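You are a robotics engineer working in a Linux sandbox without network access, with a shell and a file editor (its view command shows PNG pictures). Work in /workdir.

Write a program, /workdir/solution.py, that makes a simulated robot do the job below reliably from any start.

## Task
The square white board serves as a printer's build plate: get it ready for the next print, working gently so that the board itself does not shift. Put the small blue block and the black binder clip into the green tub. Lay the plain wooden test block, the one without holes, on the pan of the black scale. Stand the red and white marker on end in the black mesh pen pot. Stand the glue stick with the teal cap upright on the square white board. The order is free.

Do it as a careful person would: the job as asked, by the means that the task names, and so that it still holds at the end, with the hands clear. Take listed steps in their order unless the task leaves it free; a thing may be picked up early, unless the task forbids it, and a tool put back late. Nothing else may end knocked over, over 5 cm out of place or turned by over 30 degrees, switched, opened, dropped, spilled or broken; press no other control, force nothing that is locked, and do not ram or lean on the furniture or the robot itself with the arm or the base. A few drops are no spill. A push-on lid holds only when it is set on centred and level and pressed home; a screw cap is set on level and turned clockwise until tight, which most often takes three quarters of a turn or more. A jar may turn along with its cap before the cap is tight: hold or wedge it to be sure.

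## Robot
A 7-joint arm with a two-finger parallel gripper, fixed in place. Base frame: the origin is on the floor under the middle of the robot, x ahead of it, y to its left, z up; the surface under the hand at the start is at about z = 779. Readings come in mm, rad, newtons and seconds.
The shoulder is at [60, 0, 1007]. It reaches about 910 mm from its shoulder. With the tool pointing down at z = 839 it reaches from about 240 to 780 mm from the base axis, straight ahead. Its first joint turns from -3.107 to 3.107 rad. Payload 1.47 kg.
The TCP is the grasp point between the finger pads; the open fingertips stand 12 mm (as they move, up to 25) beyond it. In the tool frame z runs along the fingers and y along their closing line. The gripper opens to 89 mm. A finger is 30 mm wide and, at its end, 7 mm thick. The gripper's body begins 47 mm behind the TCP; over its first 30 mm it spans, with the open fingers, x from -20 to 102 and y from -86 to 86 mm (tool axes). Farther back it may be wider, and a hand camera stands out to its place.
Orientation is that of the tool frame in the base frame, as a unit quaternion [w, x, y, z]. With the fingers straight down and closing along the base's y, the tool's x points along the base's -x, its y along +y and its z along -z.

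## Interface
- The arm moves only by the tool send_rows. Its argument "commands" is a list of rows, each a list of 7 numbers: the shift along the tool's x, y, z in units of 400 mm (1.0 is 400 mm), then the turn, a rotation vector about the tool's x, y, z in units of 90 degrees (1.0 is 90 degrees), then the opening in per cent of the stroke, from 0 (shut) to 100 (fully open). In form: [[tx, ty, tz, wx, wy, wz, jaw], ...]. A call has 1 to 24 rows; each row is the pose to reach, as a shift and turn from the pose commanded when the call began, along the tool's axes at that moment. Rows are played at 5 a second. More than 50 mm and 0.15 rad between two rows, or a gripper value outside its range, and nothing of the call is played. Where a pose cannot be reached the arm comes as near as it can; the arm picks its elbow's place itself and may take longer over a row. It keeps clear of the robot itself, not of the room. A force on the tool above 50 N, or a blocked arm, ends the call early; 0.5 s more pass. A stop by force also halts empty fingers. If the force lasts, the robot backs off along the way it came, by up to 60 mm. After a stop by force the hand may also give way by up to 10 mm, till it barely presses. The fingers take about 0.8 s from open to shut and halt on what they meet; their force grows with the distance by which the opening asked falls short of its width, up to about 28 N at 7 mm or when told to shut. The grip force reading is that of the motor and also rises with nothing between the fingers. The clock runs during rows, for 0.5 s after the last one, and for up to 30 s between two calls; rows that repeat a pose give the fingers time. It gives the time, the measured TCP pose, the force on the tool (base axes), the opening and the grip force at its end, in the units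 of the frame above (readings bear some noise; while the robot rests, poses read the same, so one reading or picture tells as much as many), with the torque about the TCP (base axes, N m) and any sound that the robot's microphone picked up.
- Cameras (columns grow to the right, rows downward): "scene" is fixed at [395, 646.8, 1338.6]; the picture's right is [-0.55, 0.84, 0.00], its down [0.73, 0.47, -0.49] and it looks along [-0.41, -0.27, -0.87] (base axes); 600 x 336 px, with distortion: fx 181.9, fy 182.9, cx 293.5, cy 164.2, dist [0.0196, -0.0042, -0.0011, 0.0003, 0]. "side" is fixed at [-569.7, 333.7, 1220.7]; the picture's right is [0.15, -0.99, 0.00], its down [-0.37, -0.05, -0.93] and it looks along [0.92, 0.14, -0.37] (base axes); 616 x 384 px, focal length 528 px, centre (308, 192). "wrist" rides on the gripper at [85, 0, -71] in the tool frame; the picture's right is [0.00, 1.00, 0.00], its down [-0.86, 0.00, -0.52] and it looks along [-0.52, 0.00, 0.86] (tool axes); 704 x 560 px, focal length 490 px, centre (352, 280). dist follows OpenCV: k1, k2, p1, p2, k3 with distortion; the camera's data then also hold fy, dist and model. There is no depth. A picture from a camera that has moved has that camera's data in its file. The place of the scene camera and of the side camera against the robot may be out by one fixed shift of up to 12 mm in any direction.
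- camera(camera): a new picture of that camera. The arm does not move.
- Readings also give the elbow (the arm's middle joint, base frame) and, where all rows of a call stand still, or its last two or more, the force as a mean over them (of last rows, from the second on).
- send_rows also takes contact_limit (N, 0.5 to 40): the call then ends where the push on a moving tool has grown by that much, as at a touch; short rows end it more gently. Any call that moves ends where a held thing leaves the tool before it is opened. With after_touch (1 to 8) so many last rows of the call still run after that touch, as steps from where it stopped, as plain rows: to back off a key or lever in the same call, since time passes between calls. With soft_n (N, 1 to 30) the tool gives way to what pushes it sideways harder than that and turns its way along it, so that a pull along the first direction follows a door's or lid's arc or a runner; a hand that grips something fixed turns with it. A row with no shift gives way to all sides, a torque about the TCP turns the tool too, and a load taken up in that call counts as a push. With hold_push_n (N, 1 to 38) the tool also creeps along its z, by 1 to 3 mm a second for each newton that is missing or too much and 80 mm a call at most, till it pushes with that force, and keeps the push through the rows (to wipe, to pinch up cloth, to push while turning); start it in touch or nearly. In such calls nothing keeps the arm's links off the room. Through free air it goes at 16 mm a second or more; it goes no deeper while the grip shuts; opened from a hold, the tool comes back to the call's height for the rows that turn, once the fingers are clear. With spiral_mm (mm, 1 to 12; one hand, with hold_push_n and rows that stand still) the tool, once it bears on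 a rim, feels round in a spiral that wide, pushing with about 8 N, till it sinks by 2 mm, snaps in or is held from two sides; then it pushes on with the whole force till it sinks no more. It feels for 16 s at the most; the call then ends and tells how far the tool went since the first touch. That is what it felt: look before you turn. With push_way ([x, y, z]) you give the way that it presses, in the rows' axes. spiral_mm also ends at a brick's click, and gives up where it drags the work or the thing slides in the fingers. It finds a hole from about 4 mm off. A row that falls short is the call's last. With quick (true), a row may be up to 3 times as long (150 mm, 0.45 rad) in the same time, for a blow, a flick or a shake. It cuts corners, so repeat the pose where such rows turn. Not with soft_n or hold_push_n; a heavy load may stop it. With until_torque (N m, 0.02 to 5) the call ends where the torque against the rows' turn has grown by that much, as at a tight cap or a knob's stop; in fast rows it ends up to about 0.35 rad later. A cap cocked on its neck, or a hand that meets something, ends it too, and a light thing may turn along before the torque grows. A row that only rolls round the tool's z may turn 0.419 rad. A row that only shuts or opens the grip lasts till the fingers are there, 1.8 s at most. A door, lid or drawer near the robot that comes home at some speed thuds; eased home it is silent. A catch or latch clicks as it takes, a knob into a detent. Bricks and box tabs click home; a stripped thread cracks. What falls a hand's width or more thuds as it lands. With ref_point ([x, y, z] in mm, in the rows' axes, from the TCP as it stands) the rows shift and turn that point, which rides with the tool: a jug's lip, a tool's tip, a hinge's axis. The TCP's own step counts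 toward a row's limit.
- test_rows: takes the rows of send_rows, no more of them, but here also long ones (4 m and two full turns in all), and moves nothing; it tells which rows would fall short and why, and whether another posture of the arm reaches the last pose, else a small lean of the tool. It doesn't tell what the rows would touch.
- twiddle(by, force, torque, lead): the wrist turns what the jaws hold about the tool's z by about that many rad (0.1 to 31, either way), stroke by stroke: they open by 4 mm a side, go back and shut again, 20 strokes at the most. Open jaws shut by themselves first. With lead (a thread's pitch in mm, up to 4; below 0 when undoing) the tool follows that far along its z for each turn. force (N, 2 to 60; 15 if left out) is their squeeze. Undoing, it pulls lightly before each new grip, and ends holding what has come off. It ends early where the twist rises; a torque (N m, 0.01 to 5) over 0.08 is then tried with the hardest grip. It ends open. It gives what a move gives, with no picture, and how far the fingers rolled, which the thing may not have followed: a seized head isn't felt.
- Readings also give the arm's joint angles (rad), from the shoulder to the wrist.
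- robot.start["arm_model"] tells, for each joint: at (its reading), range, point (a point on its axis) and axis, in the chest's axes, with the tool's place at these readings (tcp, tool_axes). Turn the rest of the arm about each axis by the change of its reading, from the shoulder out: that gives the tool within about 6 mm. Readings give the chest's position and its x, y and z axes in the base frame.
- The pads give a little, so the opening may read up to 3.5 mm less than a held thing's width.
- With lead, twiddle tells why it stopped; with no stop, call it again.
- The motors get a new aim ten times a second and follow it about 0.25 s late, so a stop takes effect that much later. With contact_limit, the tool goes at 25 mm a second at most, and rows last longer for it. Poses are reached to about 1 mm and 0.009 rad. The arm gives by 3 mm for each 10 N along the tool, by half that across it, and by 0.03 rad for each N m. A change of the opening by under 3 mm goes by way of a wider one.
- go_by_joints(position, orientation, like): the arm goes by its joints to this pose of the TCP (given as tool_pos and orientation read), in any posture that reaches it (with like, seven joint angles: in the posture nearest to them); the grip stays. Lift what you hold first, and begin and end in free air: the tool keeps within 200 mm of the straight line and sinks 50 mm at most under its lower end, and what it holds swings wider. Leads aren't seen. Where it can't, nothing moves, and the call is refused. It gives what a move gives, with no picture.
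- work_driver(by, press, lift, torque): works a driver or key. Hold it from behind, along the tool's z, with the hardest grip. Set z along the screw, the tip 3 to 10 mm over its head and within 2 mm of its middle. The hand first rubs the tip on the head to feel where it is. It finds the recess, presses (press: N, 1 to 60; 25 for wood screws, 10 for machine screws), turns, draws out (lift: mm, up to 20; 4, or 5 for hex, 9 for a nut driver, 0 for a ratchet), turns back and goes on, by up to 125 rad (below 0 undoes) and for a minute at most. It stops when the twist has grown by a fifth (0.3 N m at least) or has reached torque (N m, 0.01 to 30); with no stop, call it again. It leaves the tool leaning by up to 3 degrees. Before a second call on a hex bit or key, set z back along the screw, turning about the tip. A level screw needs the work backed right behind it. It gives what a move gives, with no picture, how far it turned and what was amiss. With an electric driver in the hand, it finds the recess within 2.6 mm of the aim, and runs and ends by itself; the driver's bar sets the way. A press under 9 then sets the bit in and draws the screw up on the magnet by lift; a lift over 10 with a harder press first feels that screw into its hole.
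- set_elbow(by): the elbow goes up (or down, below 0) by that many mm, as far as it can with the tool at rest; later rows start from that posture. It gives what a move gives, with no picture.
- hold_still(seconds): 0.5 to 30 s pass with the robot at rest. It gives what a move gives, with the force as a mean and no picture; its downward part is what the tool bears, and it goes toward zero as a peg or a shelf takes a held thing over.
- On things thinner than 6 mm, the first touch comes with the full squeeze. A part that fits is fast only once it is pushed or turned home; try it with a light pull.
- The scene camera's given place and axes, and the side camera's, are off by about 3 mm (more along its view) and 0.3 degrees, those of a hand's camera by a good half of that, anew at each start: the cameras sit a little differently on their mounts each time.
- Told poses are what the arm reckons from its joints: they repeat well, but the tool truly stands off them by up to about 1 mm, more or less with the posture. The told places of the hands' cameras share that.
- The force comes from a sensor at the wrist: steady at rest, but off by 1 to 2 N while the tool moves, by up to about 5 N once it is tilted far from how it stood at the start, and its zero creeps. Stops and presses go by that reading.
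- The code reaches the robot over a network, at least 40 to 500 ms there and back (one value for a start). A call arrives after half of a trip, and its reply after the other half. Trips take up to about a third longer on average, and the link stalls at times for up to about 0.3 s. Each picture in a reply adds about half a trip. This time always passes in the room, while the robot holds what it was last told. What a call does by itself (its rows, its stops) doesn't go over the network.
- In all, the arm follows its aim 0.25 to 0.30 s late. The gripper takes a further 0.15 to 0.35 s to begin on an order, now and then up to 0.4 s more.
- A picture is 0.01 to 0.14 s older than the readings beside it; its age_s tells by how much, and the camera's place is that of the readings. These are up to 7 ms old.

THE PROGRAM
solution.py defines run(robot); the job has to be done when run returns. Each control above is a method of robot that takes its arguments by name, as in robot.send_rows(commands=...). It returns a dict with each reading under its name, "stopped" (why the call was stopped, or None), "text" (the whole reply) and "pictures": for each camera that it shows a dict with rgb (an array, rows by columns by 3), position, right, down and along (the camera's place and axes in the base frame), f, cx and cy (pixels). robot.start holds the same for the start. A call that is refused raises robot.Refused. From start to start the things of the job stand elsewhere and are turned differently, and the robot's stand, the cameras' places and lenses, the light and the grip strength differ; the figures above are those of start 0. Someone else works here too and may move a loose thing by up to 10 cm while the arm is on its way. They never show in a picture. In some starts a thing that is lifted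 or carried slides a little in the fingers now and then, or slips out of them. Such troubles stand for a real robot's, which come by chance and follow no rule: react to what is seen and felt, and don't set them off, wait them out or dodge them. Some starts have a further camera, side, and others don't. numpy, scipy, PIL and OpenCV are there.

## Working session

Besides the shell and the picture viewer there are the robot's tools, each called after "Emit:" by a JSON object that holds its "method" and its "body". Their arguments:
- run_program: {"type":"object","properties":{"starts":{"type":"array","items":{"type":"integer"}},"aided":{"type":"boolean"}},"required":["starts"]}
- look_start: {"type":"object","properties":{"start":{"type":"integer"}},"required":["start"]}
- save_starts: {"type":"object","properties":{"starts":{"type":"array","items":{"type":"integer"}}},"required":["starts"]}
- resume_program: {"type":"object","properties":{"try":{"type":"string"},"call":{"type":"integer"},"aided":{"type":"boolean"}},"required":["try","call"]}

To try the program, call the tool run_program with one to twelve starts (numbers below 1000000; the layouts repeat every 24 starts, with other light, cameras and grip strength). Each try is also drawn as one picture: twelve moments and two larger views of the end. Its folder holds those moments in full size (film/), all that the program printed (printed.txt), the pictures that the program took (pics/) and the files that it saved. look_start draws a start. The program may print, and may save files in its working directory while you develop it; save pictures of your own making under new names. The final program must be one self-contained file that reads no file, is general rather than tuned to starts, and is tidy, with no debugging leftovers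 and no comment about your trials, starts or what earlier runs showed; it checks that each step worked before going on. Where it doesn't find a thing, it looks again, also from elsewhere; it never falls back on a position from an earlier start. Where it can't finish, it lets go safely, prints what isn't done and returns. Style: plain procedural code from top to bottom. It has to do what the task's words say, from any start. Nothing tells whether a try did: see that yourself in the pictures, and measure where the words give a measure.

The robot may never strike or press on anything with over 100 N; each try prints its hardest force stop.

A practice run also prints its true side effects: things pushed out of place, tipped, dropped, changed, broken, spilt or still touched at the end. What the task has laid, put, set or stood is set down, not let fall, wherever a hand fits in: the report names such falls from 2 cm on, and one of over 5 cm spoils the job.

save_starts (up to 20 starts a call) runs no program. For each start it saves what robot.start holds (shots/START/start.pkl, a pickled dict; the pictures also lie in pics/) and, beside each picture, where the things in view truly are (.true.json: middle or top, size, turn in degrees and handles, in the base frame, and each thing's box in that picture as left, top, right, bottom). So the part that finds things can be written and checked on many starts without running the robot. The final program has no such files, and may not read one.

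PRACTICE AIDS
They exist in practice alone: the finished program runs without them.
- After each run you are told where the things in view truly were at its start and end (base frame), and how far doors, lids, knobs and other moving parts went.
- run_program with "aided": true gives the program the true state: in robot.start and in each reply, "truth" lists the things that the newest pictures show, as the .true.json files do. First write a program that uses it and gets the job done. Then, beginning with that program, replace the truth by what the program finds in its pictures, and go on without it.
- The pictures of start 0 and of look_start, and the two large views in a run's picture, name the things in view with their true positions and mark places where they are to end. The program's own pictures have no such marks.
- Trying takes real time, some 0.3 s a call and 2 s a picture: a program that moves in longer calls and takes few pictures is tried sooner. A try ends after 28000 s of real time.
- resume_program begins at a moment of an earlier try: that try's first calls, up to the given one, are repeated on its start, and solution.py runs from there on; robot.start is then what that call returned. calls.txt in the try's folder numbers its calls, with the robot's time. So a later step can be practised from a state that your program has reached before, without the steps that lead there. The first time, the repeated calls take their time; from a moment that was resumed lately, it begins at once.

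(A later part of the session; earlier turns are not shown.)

```bash
cd /workdir && cat final.py && wc -l src/*.py && cat src/a_geom.py
```

```text
"""build the tidy program: no harness, no LOG/CHECK lines"""
import re,ast
s=''.join(open(f'src/{n}.py').read() for n in ('a_geom','b_vision','c_arm','d_task'))
s=re.sub(r'(?m)^ *(LOG|CHECK)\(.*\n','',s); ast.parse(s); assert 'LOG' not in s and 'CHECK' not in s
open('solution.py','w').write(s); exec(s)
L=s.split('\n'); print(len(L),'lines;',[(i+1,len(l)) for i,l in enumerate(L) if len(l)>118])
  162 src/a_geom.py
  328 src/b_vision.py
  283 src/c_arm.py
  565 src/d_task.py
   11 src/z_drop.py
   27 src/z_faults.py
   62 src/z_harness.py
 1438 total
"""Clear the white build plate and stand the glue stick on it.

Everything is found with the wrist camera.  Lengths are in mm, angles in rad,
and a pose is a 4 x 4 matrix in the base frame.  `job` is a dict that holds the
robot, its latest readings and the poses of the things seen so far.
"""
import contextlib
import itertools

import cv2
import numpy as np
from scipy.optimize import least_squares
from scipy.spatial.transform import Rotation

DEG = np.pi / 180
SHOULDER = np.array([60.0, 0.0, 1007.0])
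CAMERA = np.array([85.0, 0.0, -71.0])       # in the tool frame
CAMERA_LEAN = 31 * DEG

DESK_Z = 779.0                              # the steel plate under the board
BENCH_Z = DESK_Z - 19                       # the bench under the steel plate
BOARD_Z = DESK_Z + 6
PENCIL_Z = BOARD_Z + 35
BOARD_SIDE = 305.0
TUB_FLOOR, POT_FLOOR, PAN_TOP = 4.0, 4.0, 18.0
POT_RADIUS, POT_HEIGHT = 40.0, 98.0

LABELS = {
    "block": "the blue block is not in the green tub",
    "clip": "the binder clip is not in the green tub",
    "wood": "the wooden block is not on the scale",
    "marker": "the marker is not in the pen pot",
    "glue": "the glue stick is not standing on the board",
}


# ---------------------------------------------------------------- geometry

def pose(position=(0, 0, 0), yaw=0.0, pitch=0.0, roll=0.0):
    matrix = np.eye(4)
    matrix[:3, :3] = Rotation.from_euler("ZYX", [yaw, pitch, roll]).as_matrix()
    matrix[:3, 3] = position
    return matrix


def hand_pose(position, heading, lean=0.0, roll=0.0):
    """Fingers down, the camera's side towards `heading`, the tips leaning that way."""
    return pose(position, heading, -lean, np.pi + roll)


def apply(matrix, points):
    return np.asarray(points, float) @ matrix[:3, :3].T + matrix[:3, 3]


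def local(matrix, points):
    return (np.asarray(points, float) - matrix[:3, 3]) @ matrix[:3, :3]


def raised(matrix, height):
    return pose((0, 0, height)) @ matrix


def turned(matrix, pivot, angle):
    return pose(pivot, angle) @ pose(-pivot) @ matrix


def wrap(angle):
    return (angle + np.pi) % (2 * np.pi) - np.pi


def direction(angle):
    return np.array([np.cos(angle), np.sin(angle), 0.0])


def bearing(vector):
    return np.arctan2(vector[1], vector[0])


def turn_between(a, b):
    """Rotation vector from pose a to pose b, in a's axes."""
    return Rotation.from_matrix(a[:3, :3].T @ b[:3, :3]).as_rotvec()


def cheapest_first(items):
    return sorted(items, key=lambda item: item[0])


def loop(length, width, z, corner=0.0):
    """Points round a level rectangle with rounded corners."""
    angles = (np.arange(24) + 0.5) * 15 * DEG
    units = np.c_[np.cos(angles), np.sin(angles)]
    points = np.sign(units) * [length / 2 - corner, width / 2 - corner] + corner * units
    sides = [np.linspace(a, b, 1 + int(np.linalg.norm(b - a) / 8), endpoint=False)
             for a, b in zip(points, np.roll(points, -1, 0))]
    points = np.unique(np.vstack(sides), axis=0)
    return np.c_[points, np.full(len(points), float(z))]


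def box(length, width, height, corner=0.0):
    return np.vstack([loop(length, width, z, corner) for z in (0, height)])


def lathe(*rings):
    """Points of a round body, from (radius, z) pairs."""
    return np.vstack([loop(2 * radius, 2 * radius, z, radius) for radius, z in rings])


# Each thing as it stands, with the origin in the middle of its foot.  The
# fingers close along its y.  The clip's origin is under its body.
CLIP_BODY = np.array([(x, y, z) for y in (-16, 16) for x, z in ((-10, 1), (-7.5, 15), (7.5, 15), (11, 6))])
CLIP_TOP = np.array([(-7.5, -16, 15), (7.5, -16, 15), (7.5, 16, 15), (-7.5, 16, 15)])
CLIP_WIRE = np.array([(11.5, -10, 6), (17, -5.3, 6), (38, -6.7, 6), (41.5, -3, 6),
                      (41.5, 3, 6), (38, 6.7, 6), (17, 5.3, 6), (11.5, 10, 6)])
MARKER_CAP = lathe((9.3, 88), (9.3, 130), (7, 135))
MARKER_TAIL = lathe((8, 0), (8, 8.5))
GLUE_CAP = lathe((12.3, 57), (12.3, 93), (8, 97))
SHAPES = {
    "block": box(30, 17, 9, 2),
    "clip": np.vstack([box(20, 32, 16), box(32, 14, 8) + [26, 0, 0]]),
    "wood": box(118, 42, 16),
    "marker": lathe(*[(9, z) for z in np.linspace(0, 135, 12)]),
    "glue": lathe(*[(12.3, z) for z in np.linspace(0, 97, 9)]),
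    "tub": np.vstack([loop(100 + 15 * k, 70 + 15 * k, 55 * k, 12) for k in np.linspace(0, 1, 6)]),
    "pot": lathe(*[(POT_RADIUS, z) for z in np.linspace(0, POT_HEIGHT, 5)]),
    "scale": np.vstack([loop(140, 190, 0, 20), loop(170, 220, 10, 20), loop(170, 220, PAN_TOP, 20)]),
}
STICKS = "marker", "glue"
UPRIGHT, ON_SIDE, TIPPED, UPSIDE_DOWN = pose(), pose(roll=np.pi / 2), pose(pitch=np.pi / 2), pose(roll=np.pi)

COMPASS = np.array([direction(angle)[:2] for angle in np.arange(32) * np.pi / 16])


def telling_parts(name):
    """The parts of the thing by whose colour it is known."""
    return {"clip": [CLIP_BODY], "marker": [MARKER_CAP, MARKER_TAIL], "glue": [GLUE_CAP]}.get(name, [SHAPES[name]])


def centre_of(points):
    return (points.min(0) + points.max(0)) / 2


def middle(name, at):
    return apply(at, centre_of(np.vstack(telling_parts(name))))


def foot_level(name, at):
    return apply(at, SHAPES[name])[:, 2].min()


def stands(name, at):
    return name in STICKS and abs(at[2, 2]) > 0.7


def resting(name, at):
    """The thing turned as it is at this pose, with the middle of its foot at the origin."""
    x, y, _ = apply(at, centre_of(SHAPES[name]))
    return pose((-x, -y, -foot_level(name, at))) @ at


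def lengthwise(name, at):
    """The bearing of the longest of the thing's axes that lie level."""
    return bearing(at[:, np.argmax(np.ptp(SHAPES[name], axis=0) * (np.abs(at[2, :3]) < 0.7))])
```

```bash
cd /workdir && cat src/b_vision.py
```

```text
# ---------------------------------------------------------------- pictures

def project(picture, points):
    offsets = np.asarray(points, float) - picture["position"]
    depth = np.maximum(offsets @ picture["along"], 1.0)[..., None]
    flat = np.stack([offsets @ picture["right"], offsets @ picture["down"]], -1)
    return flat * picture["f"] / depth + [picture["cx"], picture["cy"]]


def on_level(picture, pixels, z):
    """Where the rays through these pixels meet the level z."""
    flat = (np.asarray(pixels, float) - [picture["cx"], picture["cy"]]) / picture["f"]
    rays = picture["along"] + flat @ np.array([picture["right"], picture["down"]])
    return picture["position"] + rays * (z - picture["position"][2]) / np.minimum(rays[..., 2:], -0.01)


def crossing(pictures, points):
    """Where the rays from two cameras through two points meet, and by how much they miss."""
    eyes = np.array([picture["position"] for picture in pictures])
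    rays = np.array(points) - eyes
    lengths = np.linalg.lstsq(rays.T * [1, -1], eyes[1] - eyes[0], rcond=None)[0]
    ends = eyes + rays * lengths[:, None]
    return ends.mean(0), np.linalg.norm(ends[0] - ends[1])


def level_grid(centre, z, half, cell):
    steps = np.arange(-half, half + cell / 2, cell)
    x, y = np.meshgrid(centre[0] + steps, centre[1] + steps)
    return np.stack([x, y, np.full(x.shape, z)], -1)


def sample(picture, image, grid):
    """The image at the grid's points, and which of them the camera sees."""
    pixels = np.clip(project(picture, grid), -9, 9999).astype(np.float32)
    seen = cv2.remap(picture["free"], pixels, None, cv2.INTER_NEAREST) > 0
    return cv2.remap(image, pixels, None, cv2.INTER_LINEAR, borderMode=cv2.BORDER_REPLICATE), seen


def silhouette(picture, parts):
    """The mask of these convex parts."""
    mask = np.zeros(picture["rgb"].shape[:2], np.uint8)
    for points in parts:
        pixels = np.clip(project(picture, points), -9999, 9999).round().astype(np.int32)
        cv2.fillConvexPoly(mask, cv2.convexHull(pixels), 1)
    return mask


def disc(size):
    return cv2.getStructuringElement(cv2.MORPH_ELLIPSE, (int(size) | 1,) * 2)


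def blur(image, sigma):
    return cv2.GaussianBlur(np.float32(image), (0, 0), sigma)


def develop(picture, white):
    """Add log brightness, redness and blueness, with `white` taken as neutral."""
    logs = np.log(blur(picture["rgb"], 0.8) * np.float32(200 / white) + 10)
    picture["light"] = logs.mean(2)
    picture["red"] = logs[..., 0] - logs[..., 1]
    picture["blue"] = logs[..., 2] - logs[..., 1]


def contrast(picture, name, at):
    """How far the thing's telling colour stands out at this pose; None if that is out of sight."""
    red, blue, light = picture["red"], picture["blue"], picture["light"]
    tint = {"block": blue, "wood": red - blue, "marker": red, "glue": -red}.get(name, -light)
    values = []
    for part in telling_parts(name):
        points = apply(at, part)
        inside = silhouette(picture, [points])
        inward, outward = [cv2.distanceTransform(mask, cv2.DIST_L2, 3) for mask in (inside, 1 - inside)]
        pixel = np.linalg.norm(points.mean(0) - picture["position"]) / picture["f"]
        depth = np.clip(inward - outward, -999, 999) * pixel * picture["free"]
        core, ring = depth > 2, (depth < -3) & (depth > -11)
        if min(core.sum(), ring.sum()) >= 30:
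            values.append(np.percentile(tint[core], 25) - np.percentile(tint[ring], 40))
    return max(values, default=None)


def colour_masks(picture, name):
    """Masks of the thing's telling colour, at several thresholds."""
    red, blue, light = picture["red"], picture["blue"], picture["light"]
    millimetre = picture["f"] / (picture["position"][2] - BOARD_Z)
    if name == "block":
        masks = [(blue > t) & (red < -0.1) & (red > -0.85) & (light > 3.7) for t in (0.17, 0.1)]
    elif name == "wood":
        masks = [(red > 0.3 * t) & (red - blue > t) & (light > 3.7) for t in (0.36, 0.46, 0.58)]
    elif name == "marker":
        masks = [(red > t) & (blue > -0.4) for t in (0.6, 0.85)]
    elif name == "glue":
        masks = [(red < -t) & (blue > -0.07) & (blue < 0.25) for t in (0.45, 0.3)]
    elif name == "tub":
        masks = [(red < -t) & (blue < 0.05) for t in (0.3, 0.15)]
    elif name == "scale":
        masks = [light < t for t in (4.2, 3.9, 4.6)]
    else:
        ground = cv2.morphologyEx(cv2.convertScaleAbs(light, alpha=40), cv2.MORPH_CLOSE, disc(40 * millimetre)) / 40
        masks = [(ground - light > t) & (light < 4.4) & (np.abs(red - 0.1) < 0.35) for t in (1.25, 1.6, 0.9, 0.6, 0.4)]
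    speck = disc(max(3, {"clip": 6.5, "block": 5}.get(name, 0) * millimetre))
    masks = [cv2.morphologyEx(np.uint8(mask) & picture["free"], cv2.MORPH_OPEN, speck) for mask in masks]
    if name in STICKS:
        masks = [cv2.morphologyEx(mask, cv2.MORPH_CLOSE, disc(5 * millimetre)) for mask in masks]
    return masks


def blobs(picture, name, z, smallest, largest, solid=0.7):
    """Outlines of the patches of the thing's colour whose length at level z is in range."""
    found = []
    for mask in colour_masks(picture, name):
        for contour in cv2.findContours(mask, cv2.RETR_LIST, cv2.CHAIN_APPROX_SIMPLE)[0]:
            hull = cv2.convexHull(contour)
            if -cv2.contourArea(contour, True) < max(20, solid * cv2.contourArea(hull)):
                continue
            footprint = np.float32(on_level(picture, hull[:, 0], z)[:, :2])
            if smallest < max(cv2.minAreaRect(footprint)[1]) < largest:
                found.append(hull[:, 0].astype(float))
    return found


def outline_misfit(guess, picture, parts, z, rest, pixel):
    """How far (mm) the parts at (x, y, yaw) stand out of their outlines, in each compass direction."""
    at = pose((guess[0], guess[1], z), guess[2]) @ rest
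    excess = [(project(picture, apply(at, points)) @ COMPASS.T).max(0) - (outline @ COMPASS.T).max(0) - 0.5
              for points, outline in parts]
    return np.concatenate(excess) * pixel


def fit_outlines(picture, parts, z, rest=UPRIGHT):
    """Slide and turn a thing on level z till its parts, (points, outline) pairs, fit.

    Gives the mean misfit and the pose.
    """
    points, outline = parts[0]
    centre = apply(rest, points).mean(0)
    spot = on_level(picture, centre_of(outline), z + centre[2])
    known = picture, parts, z, rest, (spot - picture["position"]) @ picture["along"] / picture["f"]
    guesses = [[*(spot - apply(pose(yaw=yaw), centre))[:2], yaw] for yaw in np.arange(12) * 30 * DEG]
    guess = guesses[np.argmin([np.abs(outline_misfit(guess, *known)).sum() for guess in guesses])]
    fit = least_squares(outline_misfit, guess, args=known, loss="soft_l1", x_scale=[1, 1, 0.03], max_nfev=20)
    return np.abs(fit.fun).mean(), pose((fit.x[0], fit.x[1], z), fit.x[2]) @ rest


def edge_field(light, seen, faint=0.02):
    """Brightness gradients, with all edges that aren't faint counting about alike."""
    smooth = blur(light, 1.0)
    field = np.stack([cv2.Sobel(smooth, cv2.CV_32F, 1, 0), cv2.Sobel(smooth, cv2.CV_32F, 0, 1)]) / 8
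    return field / (np.hypot(*field) + faint) * cv2.erode(np.uint8(seen), disc(5))


def edge_match(field, outline):
    """For each cell, how well a bright shape with this outline (in cells) fits there."""
    half = int(np.abs(outline).max()) + 3
    shape = np.zeros((2 * half + 1,) * 2, np.uint8)
    cv2.fillConvexPoly(shape, cv2.convexHull(np.int32((outline + half) * 16)), 255, cv2.LINE_AA, 4)
    kernels = [cv2.Sobel(shape, cv2.CV_32F, 1, 0), cv2.Sobel(shape, cv2.CV_32F, 0, 1)]
    match = sum(cv2.filter2D(f, -1, k, borderType=cv2.BORDER_CONSTANT) for f, k in zip(field, kernels))
    return match / np.hypot(*kernels).sum()


def ring_match(field, radius):
    """For each cell, how well a ring of this radius (in cells) fits there, be it bright or dark."""
    offsets = level_grid((0, 0), 0, int(radius) + 4, 1)
    angles = 2 * np.arctan2(offsets[..., 1], offsets[..., 0])
    ring = np.abs(np.linalg.norm(offsets, axis=2) - radius) < 2
    x, y = field
    match = cv2.filter2D(x * x - y * y, -1, ring * np.cos(angles)) + cv2.filter2D(2 * x * y, -1, ring * np.sin(angles))
    return match / ring.sum()


def line_maps(field):
    """Twelve maps of how clearly an edge or a thin line runs at 0, 15, 30, ... degrees."""
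    x, y = field
    even, odd = blur(y * y - x * x, 0.7), blur(-2 * x * y, 0.7)
    maps = [np.float32(np.cos(angle) * even + np.sin(angle) * odd) for angle in np.arange(12) * 30 * DEG]
    return [(strength + cv2.dilate(strength, disc(3))) / 2 for strength in maps]


def polygon_match(maps, polygon, margin):
    """For each cell inside the margin, the product of how clearly the polygon's sides show there."""
    end, match = len(maps[0]) - margin, 1
    for a, b in zip(polygon, np.roll(polygon, -1, 0)):
        strength = maps[round(bearing(b - a) / (15 * DEG)) % 12]
        count = int(np.linalg.norm(b - a) / 2.2)
        cells = np.linspace(a, b, 2 * count + 1)[1::2].round().astype(int)
        side = sum(strength[margin + y:end + y, margin + x:end + x] for x, y, _ in cells) / count
        match = match * np.maximum(side, 0.02)
    return match


# --------------------------------------------------------------- detectors

def detect_slab(pictures, length, width, z, shade):
    """The pose of a bright (shade 1) or dark (-1) rectangle in a mosaic of the pictures, or None.

    Each cell of the mosaic takes its darkest view, which leaves out the glare.
    """
    cell = 3.0
    grid = level_grid((300, 150), z, 810, cell)
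    mosaic = np.full(grid.shape[:2], np.inf, np.float32)
    for picture in pictures:
        light, seen = sample(picture, picture["light"], grid)
        np.minimum(mosaic, light, out=mosaic, where=seen)
    seen = np.isfinite(mosaic)
    if not seen.any():
        return None
    tone = shade * np.where(seen, mosaic, 0)
    field = edge_field(tone, seen)
    inside = disc(min(length, width) / cell)
    alike = seen & (tone > shade * (np.percentile(mosaic[seen], 95) - 0.6))
    filled = cv2.filter2D(np.float32(alike), -1, inside / inside.sum())
    best, slab = 0.3, None
    for yaw in np.arange(0, np.pi / 2 if length == width else np.pi, 9 / length):
        outline = apply(pose(yaw=yaw), loop(length, width, 0))[:, :2] / cell
        score = edge_match(field, outline) * np.minimum(filled / 0.75, 1)
        if score.max() > best:
            best, slab = score.max(), pose(grid.reshape(-1, 3)[score.argmax()], yaw)
    LOG('slab', length, best)
    return slab


def detect_pot(picture, z):
    """The pot shows as a dark disc, its foot, under a thin ring, its rim."""
    cell = 1.5
    centre = on_level(picture, (picture["cx"], picture["cy"]), z + POT_HEIGHT / 2)
    grids = [level_grid(centre, z + height, 400, cell) for height in (POT_FLOOR, POT_HEIGHT - 2)]
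    foot, rim = [edge_field(*sample(picture, picture["light"], grid)) for grid in grids]
    radius = (POT_RADIUS - 1.5) / cell
    score = np.maximum(-edge_match(foot, COMPASS * radius), 0.01) * np.maximum(ring_match(rim, radius), 0.01)
    x, y, _ = grids[0].reshape(-1, 3)[score.argmax()]
    return [(0.14 / score.max(), pose((x, y, z)))]


def detect_clip(picture, z):
    """The clip by the edges of its top and by its wire handles, since glare may turn its black to white."""
    margin, sides = 44, len(CLIP_TOP) + len(CLIP_WIRE)
    centre, half = on_level(picture, (picture["cx"], picture["cy"]), z), round(0.75 * (picture["position"][2] - z))
    layers = []
    for polygon in (CLIP_TOP, CLIP_WIRE):
        grid = level_grid(centre, z + polygon[0, 2], half + margin, 1.0)
        layers.append((line_maps(edge_field(*sample(picture, picture["light"], grid), faint=0.008)), polygon))
    best, yaws = 0, 0
    for yaw in np.arange(72) * 5 * DEG:
        top, wire = [polygon_match(maps, apply(pose(yaw=yaw), polygon), margin) for maps, polygon in layers]
        best, yaws = np.maximum(top * wire, best), np.where(top * wire > best, yaw, yaws)
    peaks = (best == cv2.dilate(best, np.ones((41, 41)))) & (best > 0.36 ** sides)
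    black = np.float32((picture["light"] < 4.4) & (np.abs(picture["red"] - 0.1) < 0.25) & (picture["blue"] > -0.45))
    found = []
    for score, spot, yaw in zip(best[peaks] ** (1 / sides), level_grid(centre, z, half, 1.0)[peaks], yaws[peaks]):
        at = pose(spot, yaw)
        if sample(picture, black, apply(at, level_grid((0, 0), 8, 12, 1.0)))[0].mean() > 0.1:
            found.append(((0.36 / score) ** 2, at))
    return found


def fit_standing(picture, cap, outline, z, heights):
    """The best fit of a standing stick whose colour shows from one of these heights upward."""
    tops = [np.maximum(cap, [-np.inf, -np.inf, height]) for height in heights]
    return cheapest_first(fit_outlines(picture, [(top, outline)], z) for top in tops)[0]


def detect_marker(picture, z):
    """The marker lying, from its long red cap and its short red tail, or standing on either."""
    found = []
    tails = blobs(picture, "marker", z + 9, 9, 26, 0.6)
    for cap, tail in itertools.product(blobs(picture, "marker", z + 9, 35, 62, 0.6), tails):
        ends = on_level(picture, [cap.mean(0), tail.mean(0)], z + 9)
        if 85 < np.linalg.norm(ends[0] - ends[1]) < 135:
            misfit, at = fit_outlines(picture, [(MARKER_CAP, cap), (MARKER_TAIL, tail)], z, resting("marker", TIPPED))
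            found.append((misfit / 6, at))
    for top in blobs(picture, "marker", z + 130, 13, 45):
        misfit, at = fit_standing(picture, MARKER_CAP, top, z, (88, 107, 126))
        found.append((0.5 + misfit / 4, at))
    return found


def detect_glue(picture, z):
    """The glue stick from its cap, whose glossy side may mirror the ground when it stands.

    The teal band near its foot tells which way a fallen one lies.
    """
    found = []
    band = [[(-10, y, height) for y in range(-8, 9, 2)] for height in range(8, 24)]
    for cap in blobs(picture, "glue", z + 50, 18, 75):
        misfit, at = fit_standing(picture, GLUE_CAP, cap, z, (57, 69, 81, 92))
        found.append((misfit / 2, at))
        misfit, at = fit_outlines(picture, [(GLUE_CAP, cap)], z, resting("glue", TIPPED))
        options = [turned(at, middle("glue", at), turn * DEG) for turn in np.r_[-20:21:2, 160:201:2]]
        stripe = [np.ptp(sample(picture, picture["red"], apply(option, band))[0].mean(1)) for option in options]
        if max(stripe) > 0.08:
            found.append((0.2 + misfit / 3, options[np.argmax(stripe)]))
    return found


def detect_scale(picture, z):
    """The scale, turned so that its y points from the display to the pan."""
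    found = []
    strips = [[(x, y, PAN_TOP) for x in range(-24, 25, 2)] for y in (-90, -76, -56)]
    for outline in blobs(picture, "scale", z + PAN_TOP, 190, 260, 0.55):
        misfit, at = fit_outlines(picture, [(SHAPES["scale"], outline)], z)
        options, display = [at, at @ pose(yaw=np.pi)], []
        for option in options:
            light = np.median(sample(picture, picture["light"], apply(option, strips))[0], axis=1)
            display.append(light[:2].mean() - light[2])
        found.append((misfit / 6, options[np.argmax(display)]))
    return found


def detect_box(picture, name, z):
    """A thing of one colour.  A block that has fallen may lie on its side or stand on end."""
    found = []
    length, width, height = np.ptp(SHAPES[name], axis=0)
    turns = [(0, UPRIGHT), (0.1, ON_SIDE), (0.15, TIPPED)] if name == "block" else [(0, UPRIGHT)]
    for outline in blobs(picture, name, z + height, 0.8 * width, 1.5 * length):
        for doubt, turn in turns:
            misfit, at = fit_outlines(picture, [(SHAPES[name], outline)], z, resting(name, turn))
            found.append((doubt + misfit / 4.3, at))
    return found


def detect(picture, name, z):
    """Poses in which the thing may rest on level z, as (doubt, pose), the likeliest first."""
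    special = {"pot": detect_pot, "clip": detect_clip, "marker": detect_marker,
               "glue": detect_glue, "scale": detect_scale}
    found = special[name](picture, z) if name in special else detect_box(picture, name, z)
    return cheapest_first(item for item in found if item[0] < 1)
```

```bash
cd /workdir && cat src/c_arm.py
```

```text
# ------------------------------------------------------------ arm and hand

STROKE = 89.0
ROWS = 24                                   # in one call
TOUCH = 3.5                                 # newtons
JOINT_LOW = np.array([-2.6, -1.5, -1.3, 0.35, -2.7, -1.25, -2.97])
JOINT_HIGH = np.array([2.6, 1.9, 1.3, 2.48, 2.7, 2.3, 2.97])
CLUTTER_Z = DESK_Z + 50                     # low things that the program doesn't map end here
CARRY_Z = CLUTTER_Z + 10
OPEN_AIR_Z = DESK_Z + 200


def forward(job, joints):
    """The tool's pose and each joint's point and axis at these joint angles."""
    arm = job["arm"]
    turns = Rotation.from_rotvec(arm["axis"] * (joints - arm["at"])[:, None]).as_matrix()
    axes, origin = np.eye(3), job["chest"]
    points, spins = [], []
    for point, axis, turn in zip(arm["point"], arm["axis"], turns):
        points.append(origin + axes @ point)
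        spins.append(axes @ axis)
        axes = axes @ turn
        origin = points[-1] - axes @ point
    tool = np.eye(4)
    tool[:3, :3], tool[:3, 3] = axes @ arm["tool_axes"].T, origin + axes @ arm["tcp"]
    return tool, np.array(points), np.array(spins)


def twist(tool):
    """How far the camera's side is turned from facing away from the shoulder."""
    return wrap(bearing(tool[:, 1]) + np.pi / 2 - bearing(tool[:3, 3] - SHOULDER))


def solve_joints(job, target, joints=None):
    """An elbow-up posture, well within the joints' ranges, that reaches the target, or None."""
    if np.linalg.norm(apply(target, (0, 0, -247)) - SHOULDER) > 725:
        return None
    if joints is None:
        joints = np.array([bearing(target[:3, 3] - SHOULDER), 0.1, 0, 1.3, 0, 1.2, -twist(target)])
    for _ in range(40):
        joints = np.clip(joints, JOINT_LOW, JOINT_HIGH)
        tool, points, spins = forward(job, joints)
        error = np.r_[(target[:3, 3] - tool[:3, 3]) / 300, tool[:3, :3] @ turn_between(tool, target)]
        if np.linalg.norm(error) < 0.002:
            return joints
        ease = np.where((joints > JOINT_LOW) & (joints < JOINT_HIGH), [1, 1, 0.3, 1, 1, 1, 1], 0.05)
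        jacobian = np.vstack([np.cross(spins, tool[:3, 3] - points).T / 300, spins.T]) * ease
        step = ease * (jacobian.T @ np.linalg.solve(jacobian @ jacobian.T + 1e-3 * np.eye(6), error))
        joints = joints + step * min(1, 0.4 / np.abs(step).max())
    return None


def fingertip(opening):
    """How far the tips stand beyond the TCP: the fingers swing on 55 mm links."""
    return np.sqrt(55 ** 2 - (opening / 2 - 9) ** 2) - 30


def finger_boxes(opening):
    """(low corner, high corner) of boxes in the tool frame; the first two are the tips."""
    tip, inner = fingertip(opening), opening / 2
    boxes = []
    for half, thick, front, back in ((15, 7, 0, 22), (16, 13, 22, 40), (16, 22, 40, 50), (18, 32, 50, 60), (18, 42, 60, 90)):
        boxes += [((-half, inner, tip - back), (half, inner + thick, tip - front)),
                  ((-half, -inner - thick, tip - back), (half, -inner, tip - front))]
    return boxes


BODY_BOXES = [((-20, -86, -77), (20, 86, -47)), ((20, -45, -130), (105, 45, -47)),
              ((-42, -58, -290), (42, 58, -77)), ((-64, -22, -130), (-42, 22, -77))]


def corners(boxes):
    return np.array([corner for low, high in boxes for corner in itertools.product(*zip(low, high))])


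def obstacles(job, *but):
    """Points on the robot's foot, on the clutter and on all mapped things but these."""
    clouds = [apply(at, SHAPES[name]) for name, at in job["things"].items() if name not in but]
    return np.vstack([np.zeros(3), job["clutter"], *clouds])


def box_gap(points, boxes):
    low, high = np.array(boxes, float).transpose(1, 0, 2)[:, :, None]
    return np.linalg.norm(np.maximum(np.maximum(low - points, points - high), 0), axis=2).min()


def bounds(name):
    parts = np.split(SHAPES[name], [np.argmax(SHAPES[name][:, 0] > 11)]) if name == "clip" else [SHAPES[name]]
    return [(part.min(0), part.max(0)) for part in parts]


def clearance(points, tool, opening, held=None):
    """The gap between these points and the hand with what it holds, (name, pose in the hand)."""
    gap = box_gap(local(tool, points), finger_boxes(opening) + BODY_BOXES)
    if held:
        name, hold = held
        gap = min(gap, box_gap(local(tool @ hold, points), bounds(name)))
    return gap


def underside(job, tool):
    """The level of the lowest point of the hand and of what it holds."""
    level = apply(tool, corners(finger_boxes(job["opening"]) + BODY_BOXES))[:, 2].min()
    if job["held"]:
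        name, hold = job["held"]
        level = min(level, foot_level(name, tool @ hold))
    return level


def workable(job, tool, height, points):
    """Whether the arm can go straight down to this pose from that height, its wrist clear."""
    for higher in (height + 20, height, height / 2, height / 4, 0):
        joints = solve_joints(job, raised(tool, higher))
        if joints is None:
            return False
    wrist = forward(job, joints)[1][5]
    return (wrist[2] > CLUTTER_Z + 70 and np.linalg.norm(points - wrist, axis=1).min() > 110
            and np.linalg.norm((wrist - SHOULDER)[:2]) > 200)


def note(job, reply):
    """Take over the readings.  A thing that has slipped out is mapped below the hand."""
    w, x, y, z = reply["orientation"]
    job["tool"] = pose(reply["tool_pos"])
    job["tool"][:3, :3] = Rotation.from_quat([x, y, z, w]).as_matrix()
    job["joints"] = np.array(reply["joint angles"])
    job["opening"] = reply["opening"]
    job["stopped"] = reply["stopped"]
    if job["held"] and (job["opening"] < 4 or "left the tool" in (job["stopped"] or "")):
        name, hold = job["held"]
        at = job["tool"] @ hold
        job["things"][name] = raised(at, DESK_Z - foot_level(name, at))
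        job["held"] = None
        LOG('SLIP', name)


def rows_for(job, path):
    tool, jaw = job["tool"], 100 * min(job["jaw"] / STROKE, 1)
    return [np.r_[local(tool, at[:3, 3]) / 400, turn_between(tool, at) / (np.pi / 2), jaw].tolist() for at in path]


def follow(job, path, **limits):
    """Play the poses as rows; False if something stopped the arm."""
    for first in range(0, len(path), ROWS):
        note(job, job["robot"].send_rows(commands=rows_for(job, path[first:first + ROWS]), **limits))
        if job["stopped"]:
            return False
    return True


def line(start, end, step):
    shift, turn = end[:3, 3] - start[:3, 3], turn_between(start, end)
    count = 1 + int(max(np.linalg.norm(shift) / step, np.linalg.norm(turn) / 0.13))
    path = []
    for share in np.arange(1, count + 1) / count:
        at = pose(start[:3, 3] + share * shift)
        at[:3, :3] = start[:3, :3] @ Rotation.from_rotvec(share * turn).as_matrix()
        path.append(at)
    return path


def go_straight(job, target, step=20.0, **limits):
    return follow(job, line(job["tool"], target, step), **limits)


def arrived(job, target):
    return (np.linalg.norm(job["tool"][:3, 3] - target[:3, 3]) < 10
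            and np.linalg.norm(turn_between(job["tool"], target)) < 0.05)


def arc(job, goal, step):
    """The tool's poses as the joints ease from here to the posture `goal`, and their shares of the way."""
    count = 6
    while True:
        times = np.linspace(0, 1, count + 1)
        shares = times ** 2 * (3 - 2 * times)
        path = [forward(job, job["joints"] + (goal - job["joints"]) * share)[0] for share in shares]
        stride = max(max(np.linalg.norm(b[:3, 3] - a[:3, 3]) / step, np.linalg.norm(turn_between(a, b)) / 0.125)
                     for a, b in zip(path, path[1:]))
        if stride < 1:
            return path, shares
        count = int(count * stride) + 1


def route(job, target, goal, bow=None):
    """Poses to the target that pass over whatever stands in between.

    With a `bow`, the held thing goes no higher than need be, on a line bowed that far to one side.
    """
    held = job["held"]
    points = obstacles(job, held and held[0])
    points = points[points[:, 2] >= min(CLUTTER_Z - 10, points[:, 2].max())]
    load = apply(held[1], centre_of(SHAPES[held[0]])) if held else np.zeros(3)
    start, end = apply(job["tool"], load), apply(target, load)
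    left = direction(bearing(end - start) + np.pi / 2)
    path, shares = arc(job, goal, 24 if held else 42)
    path[0], path[-1] = job["tool"].copy(), target.copy()
    ramps = np.zeros(len(path))
    for index in range(1, len(path) - 1):
        at, share = path[index], shares[index]
        foot = underside(job, at)
        level = max(CARRY_Z, foot)
        if bow is not None:
            level = CARRY_Z
            at[:2, 3] += (start + share * (end - start) + bow * np.sin(np.pi * share) * left - apply(at, load))[:2]
        at[2, 3] += level - foot
        for lift in np.arange(0, points[:, 2].max() + 20 - level, 10):
            if clearance(points, raised(at, lift), max(job["opening"], job["jaw"]), held) < 20:
                ramps = np.maximum(ramps, at[2, 3] + lift + 10 - 15 * np.abs(np.arange(len(path)) - index))
    for at, height in zip(path, ramps):
        at[2, 3] = max(at[2, 3], height)
    path = [job["tool"], *path, target]
    return [at for a, b in zip(path, path[1:]) if not np.allclose(a, b) for at in line(a, b, 45)]


def reaches_along(job, path):
    joints = job["joints"]
    for at in path[::3]:
        joints = solve_joints(job, at, joints)
        if joints is None:
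            return False
    return True


def low_route(job, target, goal):
    """The route that keeps the held thing lowest, so that it can't fall far."""
    paths = {bow: route(job, target, goal, bow) for bow in (0, 50, -50, 100, -100)}
    ways = [(max(at[2, 3] for at in path + [target]) + abs(bow) / 3, path) for bow, path in paths.items()]
    for _, path in cheapest_first(ways):
        if reaches_along(job, path):
            return path
    return route(job, target, goal)


def swing_over(job, target):
    """Go by joints to above the target.  The hand's way is then only roughly known, so it goes high."""
    start, end = [raised(at, max(0, OPEN_AIR_Z - underside(job, at))) for at in (job["tool"], target)]
    goal = solve_joints(job, end)
    if goal is not None and go_straight(job, start):
        x, y, z, w = Rotation.from_matrix(end[:3, :3]).as_quat().tolist()
        with contextlib.suppress(job["robot"].Refused):
            note(job, job["robot"].go_by_joints(position=end[:3, 3].tolist(), orientation=[w, x, y, z], like=goal.tolist()))


def travel(job, target):
    """Go through free air to the target; whether the arm got there."""
    goal = solve_joints(job, target)
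    if goal is None:
        return False
    for second_try in (False, True):
        elbow_astray = abs(job["joints"][2]) > 1.0 and not job["held"]
        if second_try or elbow_astray:
            swing_over(job, target)
        path = low_route(job, target, goal) if job["held"] else route(job, target, goal)
        for first in range(0, len(path), ROWS):
            leg = path[first:first + ROWS]
            if "would fall short" in job["robot"].test_rows(commands=rows_for(job, leg))["text"]:
                LOG('NOT BY ROWS')
                break
            if not follow(job, leg):
                return False
        if arrived(job, target):
            return True
    return False


def set_jaw(job, opening):
    job["jaw"] = opening
    follow(job, [job["tool"]] * 2)


def touch_down(job, target, beyond):
    """Sink to the target and up to `beyond` past it; whether something was touched."""
    near = raised(target, 8)
    return not follow(job, line(job["tool"], near, 25) + line(near, raised(target, -beyond), 2), contact_limit=TOUCH)


def back_off(job, target):
    """Go straight back, also past a stop for a thing that slips out on the way."""
    if not go_straight(job, target):
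        go_straight(job, target)
```

```bash
cd /workdir && sed -n 1,300p src/d_task.py
```

```text
# ----------------------------------------------------------------- looking

LEVELS = {"block": BOARD_Z, "clip": BOARD_Z, "wood": BOARD_Z, "marker": BOARD_Z,
          "glue": DESK_Z, "pot": DESK_Z, "tub": BENCH_Z, "scale": BENCH_Z}
# Two sweeps over the arm's reach, as (distance, bearing in degrees) from the base.
SWEEPS = [
    [(700, angle) for angle in (90, 60, 30, 0, -30)] + [(430, angle) for angle in (-20, 15, 50, 85)],
    [(540, angle) for angle in range(125, -80, -25)] + [(800, angle) for angle in range(-45, 110, 30)],
]
RING = [(150, angle) for angle in range(0, 360, 90)]


def take_picture(job):
    picture = dict(job["robot"].camera(camera="wrist")["pictures"]["wrist"])
    for key in ("position", "right", "down", "along"):
        picture[key] = np.array(picture[key], float)
    picture["position"] += job["tool"][:3, :3] @ job["trim"]
    picture["tool"] = job["tool"]
    fingers = silhouette(picture, [apply(job["tool"], corners([part])) for part in finger_boxes(job["opening"])])
    picture["free"] = 1 - cv2.dilate(fingers, disc(19))
    develop(picture, job["white"])
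    return picture


def view_pose(spot, height, lean=0, roll=0):
    """The camera this high over the spot and aimed at it, swung by `lean` and `roll` degrees."""
    outward = spot - SHOULDER
    lean += np.interp(np.hypot(*outward[:2]), [250, 500, 750, 900], [-35, 0, 0, 15])
    aimed = hand_pose(spot, bearing(outward), CAMERA_LEAN + lean * DEG, roll * DEG)
    along = np.array([-np.sin(CAMERA_LEAN), 0, np.cos(CAMERA_LEAN)])
    return aimed @ pose(height / (aimed[2, :3] @ along) * along - CAMERA)


def views(job, targets):
    """Pictures from those of these poses that the empty hand reaches, taken as they are asked for."""
    job["jaw"] = STROKE
    for target in targets:
        if travel(job, target):
            yield take_picture(job)


def close_views(job, spot, height=300):
    swings = (0, 0), (0, 25), (0, -25), (22, 0), (-22, 0), (15, 15), (15, -15)
    return itertools.islice(views(job, [view_pose(spot, height, *swing) for swing in swings]), 4)


def sweep(job, places, centre=(0, 0)):
    spots = [distance * direction(angle * DEG) + [centre[0], centre[1], DESK_Z] for distance, angle in places]
    return list(views(job, [view_pose(spot, 510) for spot in spots]))


def trim_camera(job):
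    """Measure how far the camera sits off its told place: half a turn about its axis shows that twice."""
    cell, margin = 0.5, 36
    spot = 580 * direction(bearing(job["board"][:3, 3])) + [0, 0, BOARD_Z]
    pictures = list(views(job, [turned(view_pose(spot, 300), spot, turn * DEG) for turn in (-90, 90)]))
    if len(pictures) == 2:
        grid = level_grid(spot, BOARD_Z, 170, cell)
        first, second = [np.dstack(edge_field(*sample(picture, picture["light"], grid))) for picture in pictures]
        match = cv2.matchTemplate(second, first[margin:-margin, margin:-margin], cv2.TM_CCORR_NORMED)
        _, likeness, _, corner = cv2.minMaxLoc(match)
        if likeness > 0.15:
            job["trim"] = np.r_[np.subtract(corner, margin) * cell / 2, 0] @ pictures[0]["tool"][:3, :3]
        LOG('trim', job["trim"], likeness, np.median(match))


def on_board(job, point, margin=0):
    return np.abs(local(job["board"], point)[:2]).max() < BOARD_SIDE / 2 + margin


def candidates(job, name, picture, z):
    """Like detect, but what may well be part of the room counts only if it wasn't there at first."""
    found = []
    for doubt, at in detect(picture, name, z):
        astray = not on_board(job, middle(name, at), 3)
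        if {"clip": astray or doubt > 0.75, "wood": astray}.get(name):
            before = max(max(contrast(old, name, at) or 0, 0) for old in job["survey"])
            if (contrast(picture, name, at) or 0) < 0.1 + 1.3 * before:
                continue
        found.append((doubt, at))
    return found


def sightings(job, name, pictures):
    """Rough poses of the thing in far pictures, the likeliest first."""
    if name == "scale":
        slab = detect_slab(pictures, *np.ptp(SHAPES[name], axis=0)[:2], BENCH_Z + PAN_TOP, -1)
        return [] if slab is None else [raised(slab, -PAN_TOP)]
    found = [item for picture in pictures for item in candidates(job, name, picture, LEVELS[name])]
    distinct = []
    for _, at in cheapest_first(found):
        if all(np.linalg.norm(middle(name, at) - middle(name, other)) > 80 for other in distinct):
            distinct.append(at)
    return distinct


def ground_level(job, name, point, measured):
    """The level of the known surface that the thing rests on, else the measured one."""
    if name not in HOMES:
        return LEVELS[name]
    levels, leeway = ([BOARD_Z], 22) if on_board(job, point) else ([DESK_Z, BENCH_Z], 10)
    return next((level for level in levels if abs(measured - level) < leeway), measured)


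def agreement(job, name, pictures, poses):
    """How far two views of the thing differ, and the pose that they give together (None if they clash)."""
    centres = [middle(name, at) for at in poses]
    centre, miss = crossing(pictures, centres)
    height = centres[0][2] - foot_level(name, poses[0])
    level = centre[2] - height
    turn = np.linalg.norm(turn_between(*poses))
    if name == "pot" or all(stands(name, at) for at in poses):
        turn = 0
    elif name in ("block", "wood", "tub"):
        turn = min(turn, np.pi - turn)
    askew = turn > 20 * DEG and name != "block"     # the block may have tumbled into any pose
    if askew or miss > 6 or not BENCH_Z - 20 < level < CLUTTER_Z:
        return np.inf, None
    centre = on_level(pictures[0], project(pictures[0], centres[0]), ground_level(job, name, centre, level) + height)
    return miss / 6 + turn, pose(centre - centres[0]) @ poses[0]


def confirm(job, name, guess):
    """Look at the guess from close by, from one side after another, till two views agree."""
    spot, level, earlier = middle(name, guess), foot_level(name, guess), []
    for picture in close_views(job, spot, 400 if name == "scale" else 300):
        found = [(doubt, at, picture) for doubt, at in candidates(job, name, picture, level)]
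        agreed = []
        for old, new in itertools.product(earlier, found):
            doubts, poses, pictures = zip(old, new)
            discord, at = agreement(job, name, pictures, poses)
            if at is not None:
                agreed.append((sum(doubts) + discord + np.linalg.norm(middle(name, at) - spot) / 300, at))
        if agreed:
            job["things"][name] = cheapest_first(agreed)[0][1]
            CHECK(name, job["things"][name], cheapest_first(agreed)[0][0], len(agreed))
            return True
        earlier += found
    LOG('NOT CONFIRMED', name, spot, len(earlier))
    return False


def find(job, name):
    """Map the thing afresh: where it was last seen, else round there, round the board or anywhere in reach."""
    searches = [(RING, job["board"][:3, 3])] + [(places, (0, 0)) for places in SWEEPS[::-1]]
    last = job["things"].get(name)
    if last is not None:
        if confirm(job, name, last):
            return True
        searches.insert(0, (RING, middle(name, last)))
    for places, centre in searches:
        if any(confirm(job, name, guess) for guess in sightings(job, name, sweep(job, places, centre))[:3]):
            return True
    return False


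def map_pencils(job):
    """Mark the yellow pencils, which jut out over the board from their rack, as obstacles."""
    grid = level_grid(job["board"][:3, 3], PENCIL_Z, 240, 3)
    votes = np.zeros(grid.shape[:2])
    for picture in job["survey"]:
        yellow = (picture["blue"] < -0.9) & (picture["red"] < 0.45) & (picture["light"] > 3.8)
        share, seen = sample(picture, np.float32(yellow), grid)
        votes += seen * (share - 0.5)
    job["clutter"] = grid[cv2.morphologyEx(np.uint8(votes > 0), cv2.MORPH_GRADIENT, disc(3)) > 0][::2]
    LOG('pencils', len(job["clutter"]), np.abs(local(job["board"], job["clutter"]))[:, :2].max(1).min(initial=999))


def survey(job):
    """Find the board, take the camera's white from it and map all things roughly."""
    pictures = job["survey"] = []
    for places in SWEEPS:
        pictures += sweep(job, places)
        job["board"] = detect_slab(pictures, BOARD_SIDE, BOARD_SIDE, BOARD_Z, 1)
        if job["board"] is not None:
            break
    else:
        return False
    grid = apply(job["board"], level_grid((0, 0), 0, 130, 10))
    patches = [sample(picture, picture["rgb"], grid) for picture in pictures]
    job["white"] = np.median(np.vstack([colours[seen] for colours, seen in patches]), axis=0)
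    LOG('white', job["white"])
    trim_camera(job)
    for picture in pictures:
        develop(picture, job["white"])
        picture["position"] += picture["tool"][:3, :3] @ job["trim"]
    map_pencils(job)
    for name in SHAPES:
        for at in sightings(job, name, pictures)[:1]:
            job["things"][name] = at
            CHECK(name, at, 'hint')
    for name in ("glue", "pot"):            # the tall ones, which the hand must steer round
        find(job, name)
    return True


def find_bare_spots(job):
    """Note the spots near the board's middle that have nothing but white round them."""
    cell = 5.0
    grid = apply(job["board"], level_grid((0, 0), 0, 125, cell))
    for picture in close_views(job, job["board"][:3, 3], 400):
        bare = True
        for channel, limit in (("light", 0.5), ("red", 0.15), ("blue", 0.15)):
            values, seen = sample(picture, picture[channel], grid)
            bare &= seen & (np.abs(values - np.median(values)) < limit)
        room = cv2.distanceTransform(np.pad(np.uint8(bare), 1), cv2.DIST_L2, 3)[1:-1, 1:-1] * cell
        spots = grid[::3, ::3][room[::3, ::3] > 32]
        job["spots"] = spots[np.argsort(np.linalg.norm(local(job["board"], spots), axis=1))][:12]
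        if len(spots):
            return True
    return False


def shows_inside(job, name):
    """Whether two views show the thing's colour in the tub, or over the pot and not beside its foot."""
    home = job["things"][HOMES[name]]
    level = home[2, 3] + (POT_HEIGHT if name == "marker" else TUB_FLOOR)
    earlier = []
    for picture in close_views(job, middle(HOMES[name], home)):
        found = [(picture, on_level(picture, centre_of(outline), level))
                 for outline in blobs(picture, name, level, 12, 65, 0.5)]
        crossings = [crossing(*zip(old, new)) for old, new in itertools.product(earlier, found)]
        x, y, z = local(home, np.reshape([point for point, miss in crossings if miss < 8], (-1, 3))).T
        if name == "marker":
            over = (np.hypot(x, y) < POT_RADIUS + 12) & (np.abs(z - POT_HEIGHT - 18) < 42)
            beside = (np.abs(np.hypot(x, y) - POT_RADIUS - 60) < 45) & (np.abs(z - 15) < 20)
            inside = over.any() and not beside.any()
        else:
            inside = ((np.abs(x) < 50) & (np.abs(y) < 35) & (np.abs(z - 15) < 40)).any()
        if inside:
            LOG('INSIDE', name)
            return True
        earlier += found
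    return False


def mapped_at_home(job, name):
    at = job["things"][name]
    if name == "glue":
        return stands(name, at) and on_board(job, at[:3, 3], -30)
    place, half = {"scale": (PAN, (85, 85)), "tub": (pose(), (57, 42)), "pot": (pose(), POT_RADIUS)}[HOMES[name]]
    return (np.abs(local(job["things"][HOMES[name]] @ place, apply(at, SHAPES[name]))[:, :2]) < half).all()


def is_home(job, name):
    """Look whether the thing is where it has to end."""
    if name != "glue" and not find(job, HOMES[name]):
        return False
    if HOMES[name] in VESSELS:
        return shows_inside(job, name)
    return find(job, name) and mapped_at_home(job, name)


# ---------------------------------------------------------------- planning

HOMES = {"clip": "tub", "block": "tub", "wood": "scale", "marker": "pot", "glue": "board"}
VESSELS = "tub", "pot"
TIP_GAP = 1.2                               # between the shut fingertips and the ground
HOVER = 62.0
PAN = pose((0, 18, PAN_TOP))


def low_grasp(spot, heading, lean, roll, width):
    """The pads' lowest part over the spot, their lowest corner just off the ground there."""
    tool = hand_pose((0, 0, 0), heading, lean, roll)
    pad = apply(tool, (-9 * np.sin(2 * lean), 0, fingertip(width) - 7))
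    lowest = apply(tool, corners(finger_boxes(width)[:2]))[:, 2].min()
    tool[:3, 3] = spot - [pad[0], pad[1], lowest - TIP_GAP]
    return tool


def grasps_from_above(name, at):
    """Ways to take a standing stick by its top: (cost, the tool's pose, the stick's pose in the hand)."""
    spot = apply(at, centre_of(SHAPES[name])) + [0, 0, np.ptp(SHAPES[name][:, 2]) / 2 - 26]
    ways = []
    for turn, lean in itertools.product(range(-150, 151, 15), (0, 10, 20, 30, 38, 46)):
        tool = hand_pose(spot, bearing(spot - SHOULDER) + turn * DEG, lean * DEG) @ pose((0, 0, -10))
        ways.append((lean + abs(turn) / 10, tool, np.linalg.inv(tool) @ at))
    return ways


def grasps(name, at, aside):
    """Ways to take the thing: (cost, the tool's pose, the thing's pose in the hand)."""
    if stands(name, at):
        return grasps_from_above(name, at)
    centre, yaw = apply(at, centre_of(SHAPES[name])), lengthwise(name, at)
    ways, choices = [], []
    if name in STICKS and not aside:
        # Held at the end that is on the camera's side, it comes upright as the hand tips up.
        # The marker's tail gives the better hold, since its cap has a pocket clip.
        for turn, lean in itertools.product((0, 180) if name == "marker" else (0,), (-5, -15, -25, 3)):
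            choices.append((abs(lean + 7) + 25 * (turn == 0), yaw + turn * DEG, np.ptp(SHAPES[name][:, 2]) / 2 - 19, lean))
    else:
        turns = range(0, 360, 90 if name in ("block", "clip") else 180)
        for turn, lean, side in itertools.product(turns, (-10, 0, 10, 18, 25, 31, 37, 43), (0, -1, 1, -1.7, 1.7)):
            heading = yaw + turn * DEG
            ahead = 20 * side - 0.45 * lean if name == "wood" else 10 * side
            if name == "clip":
```

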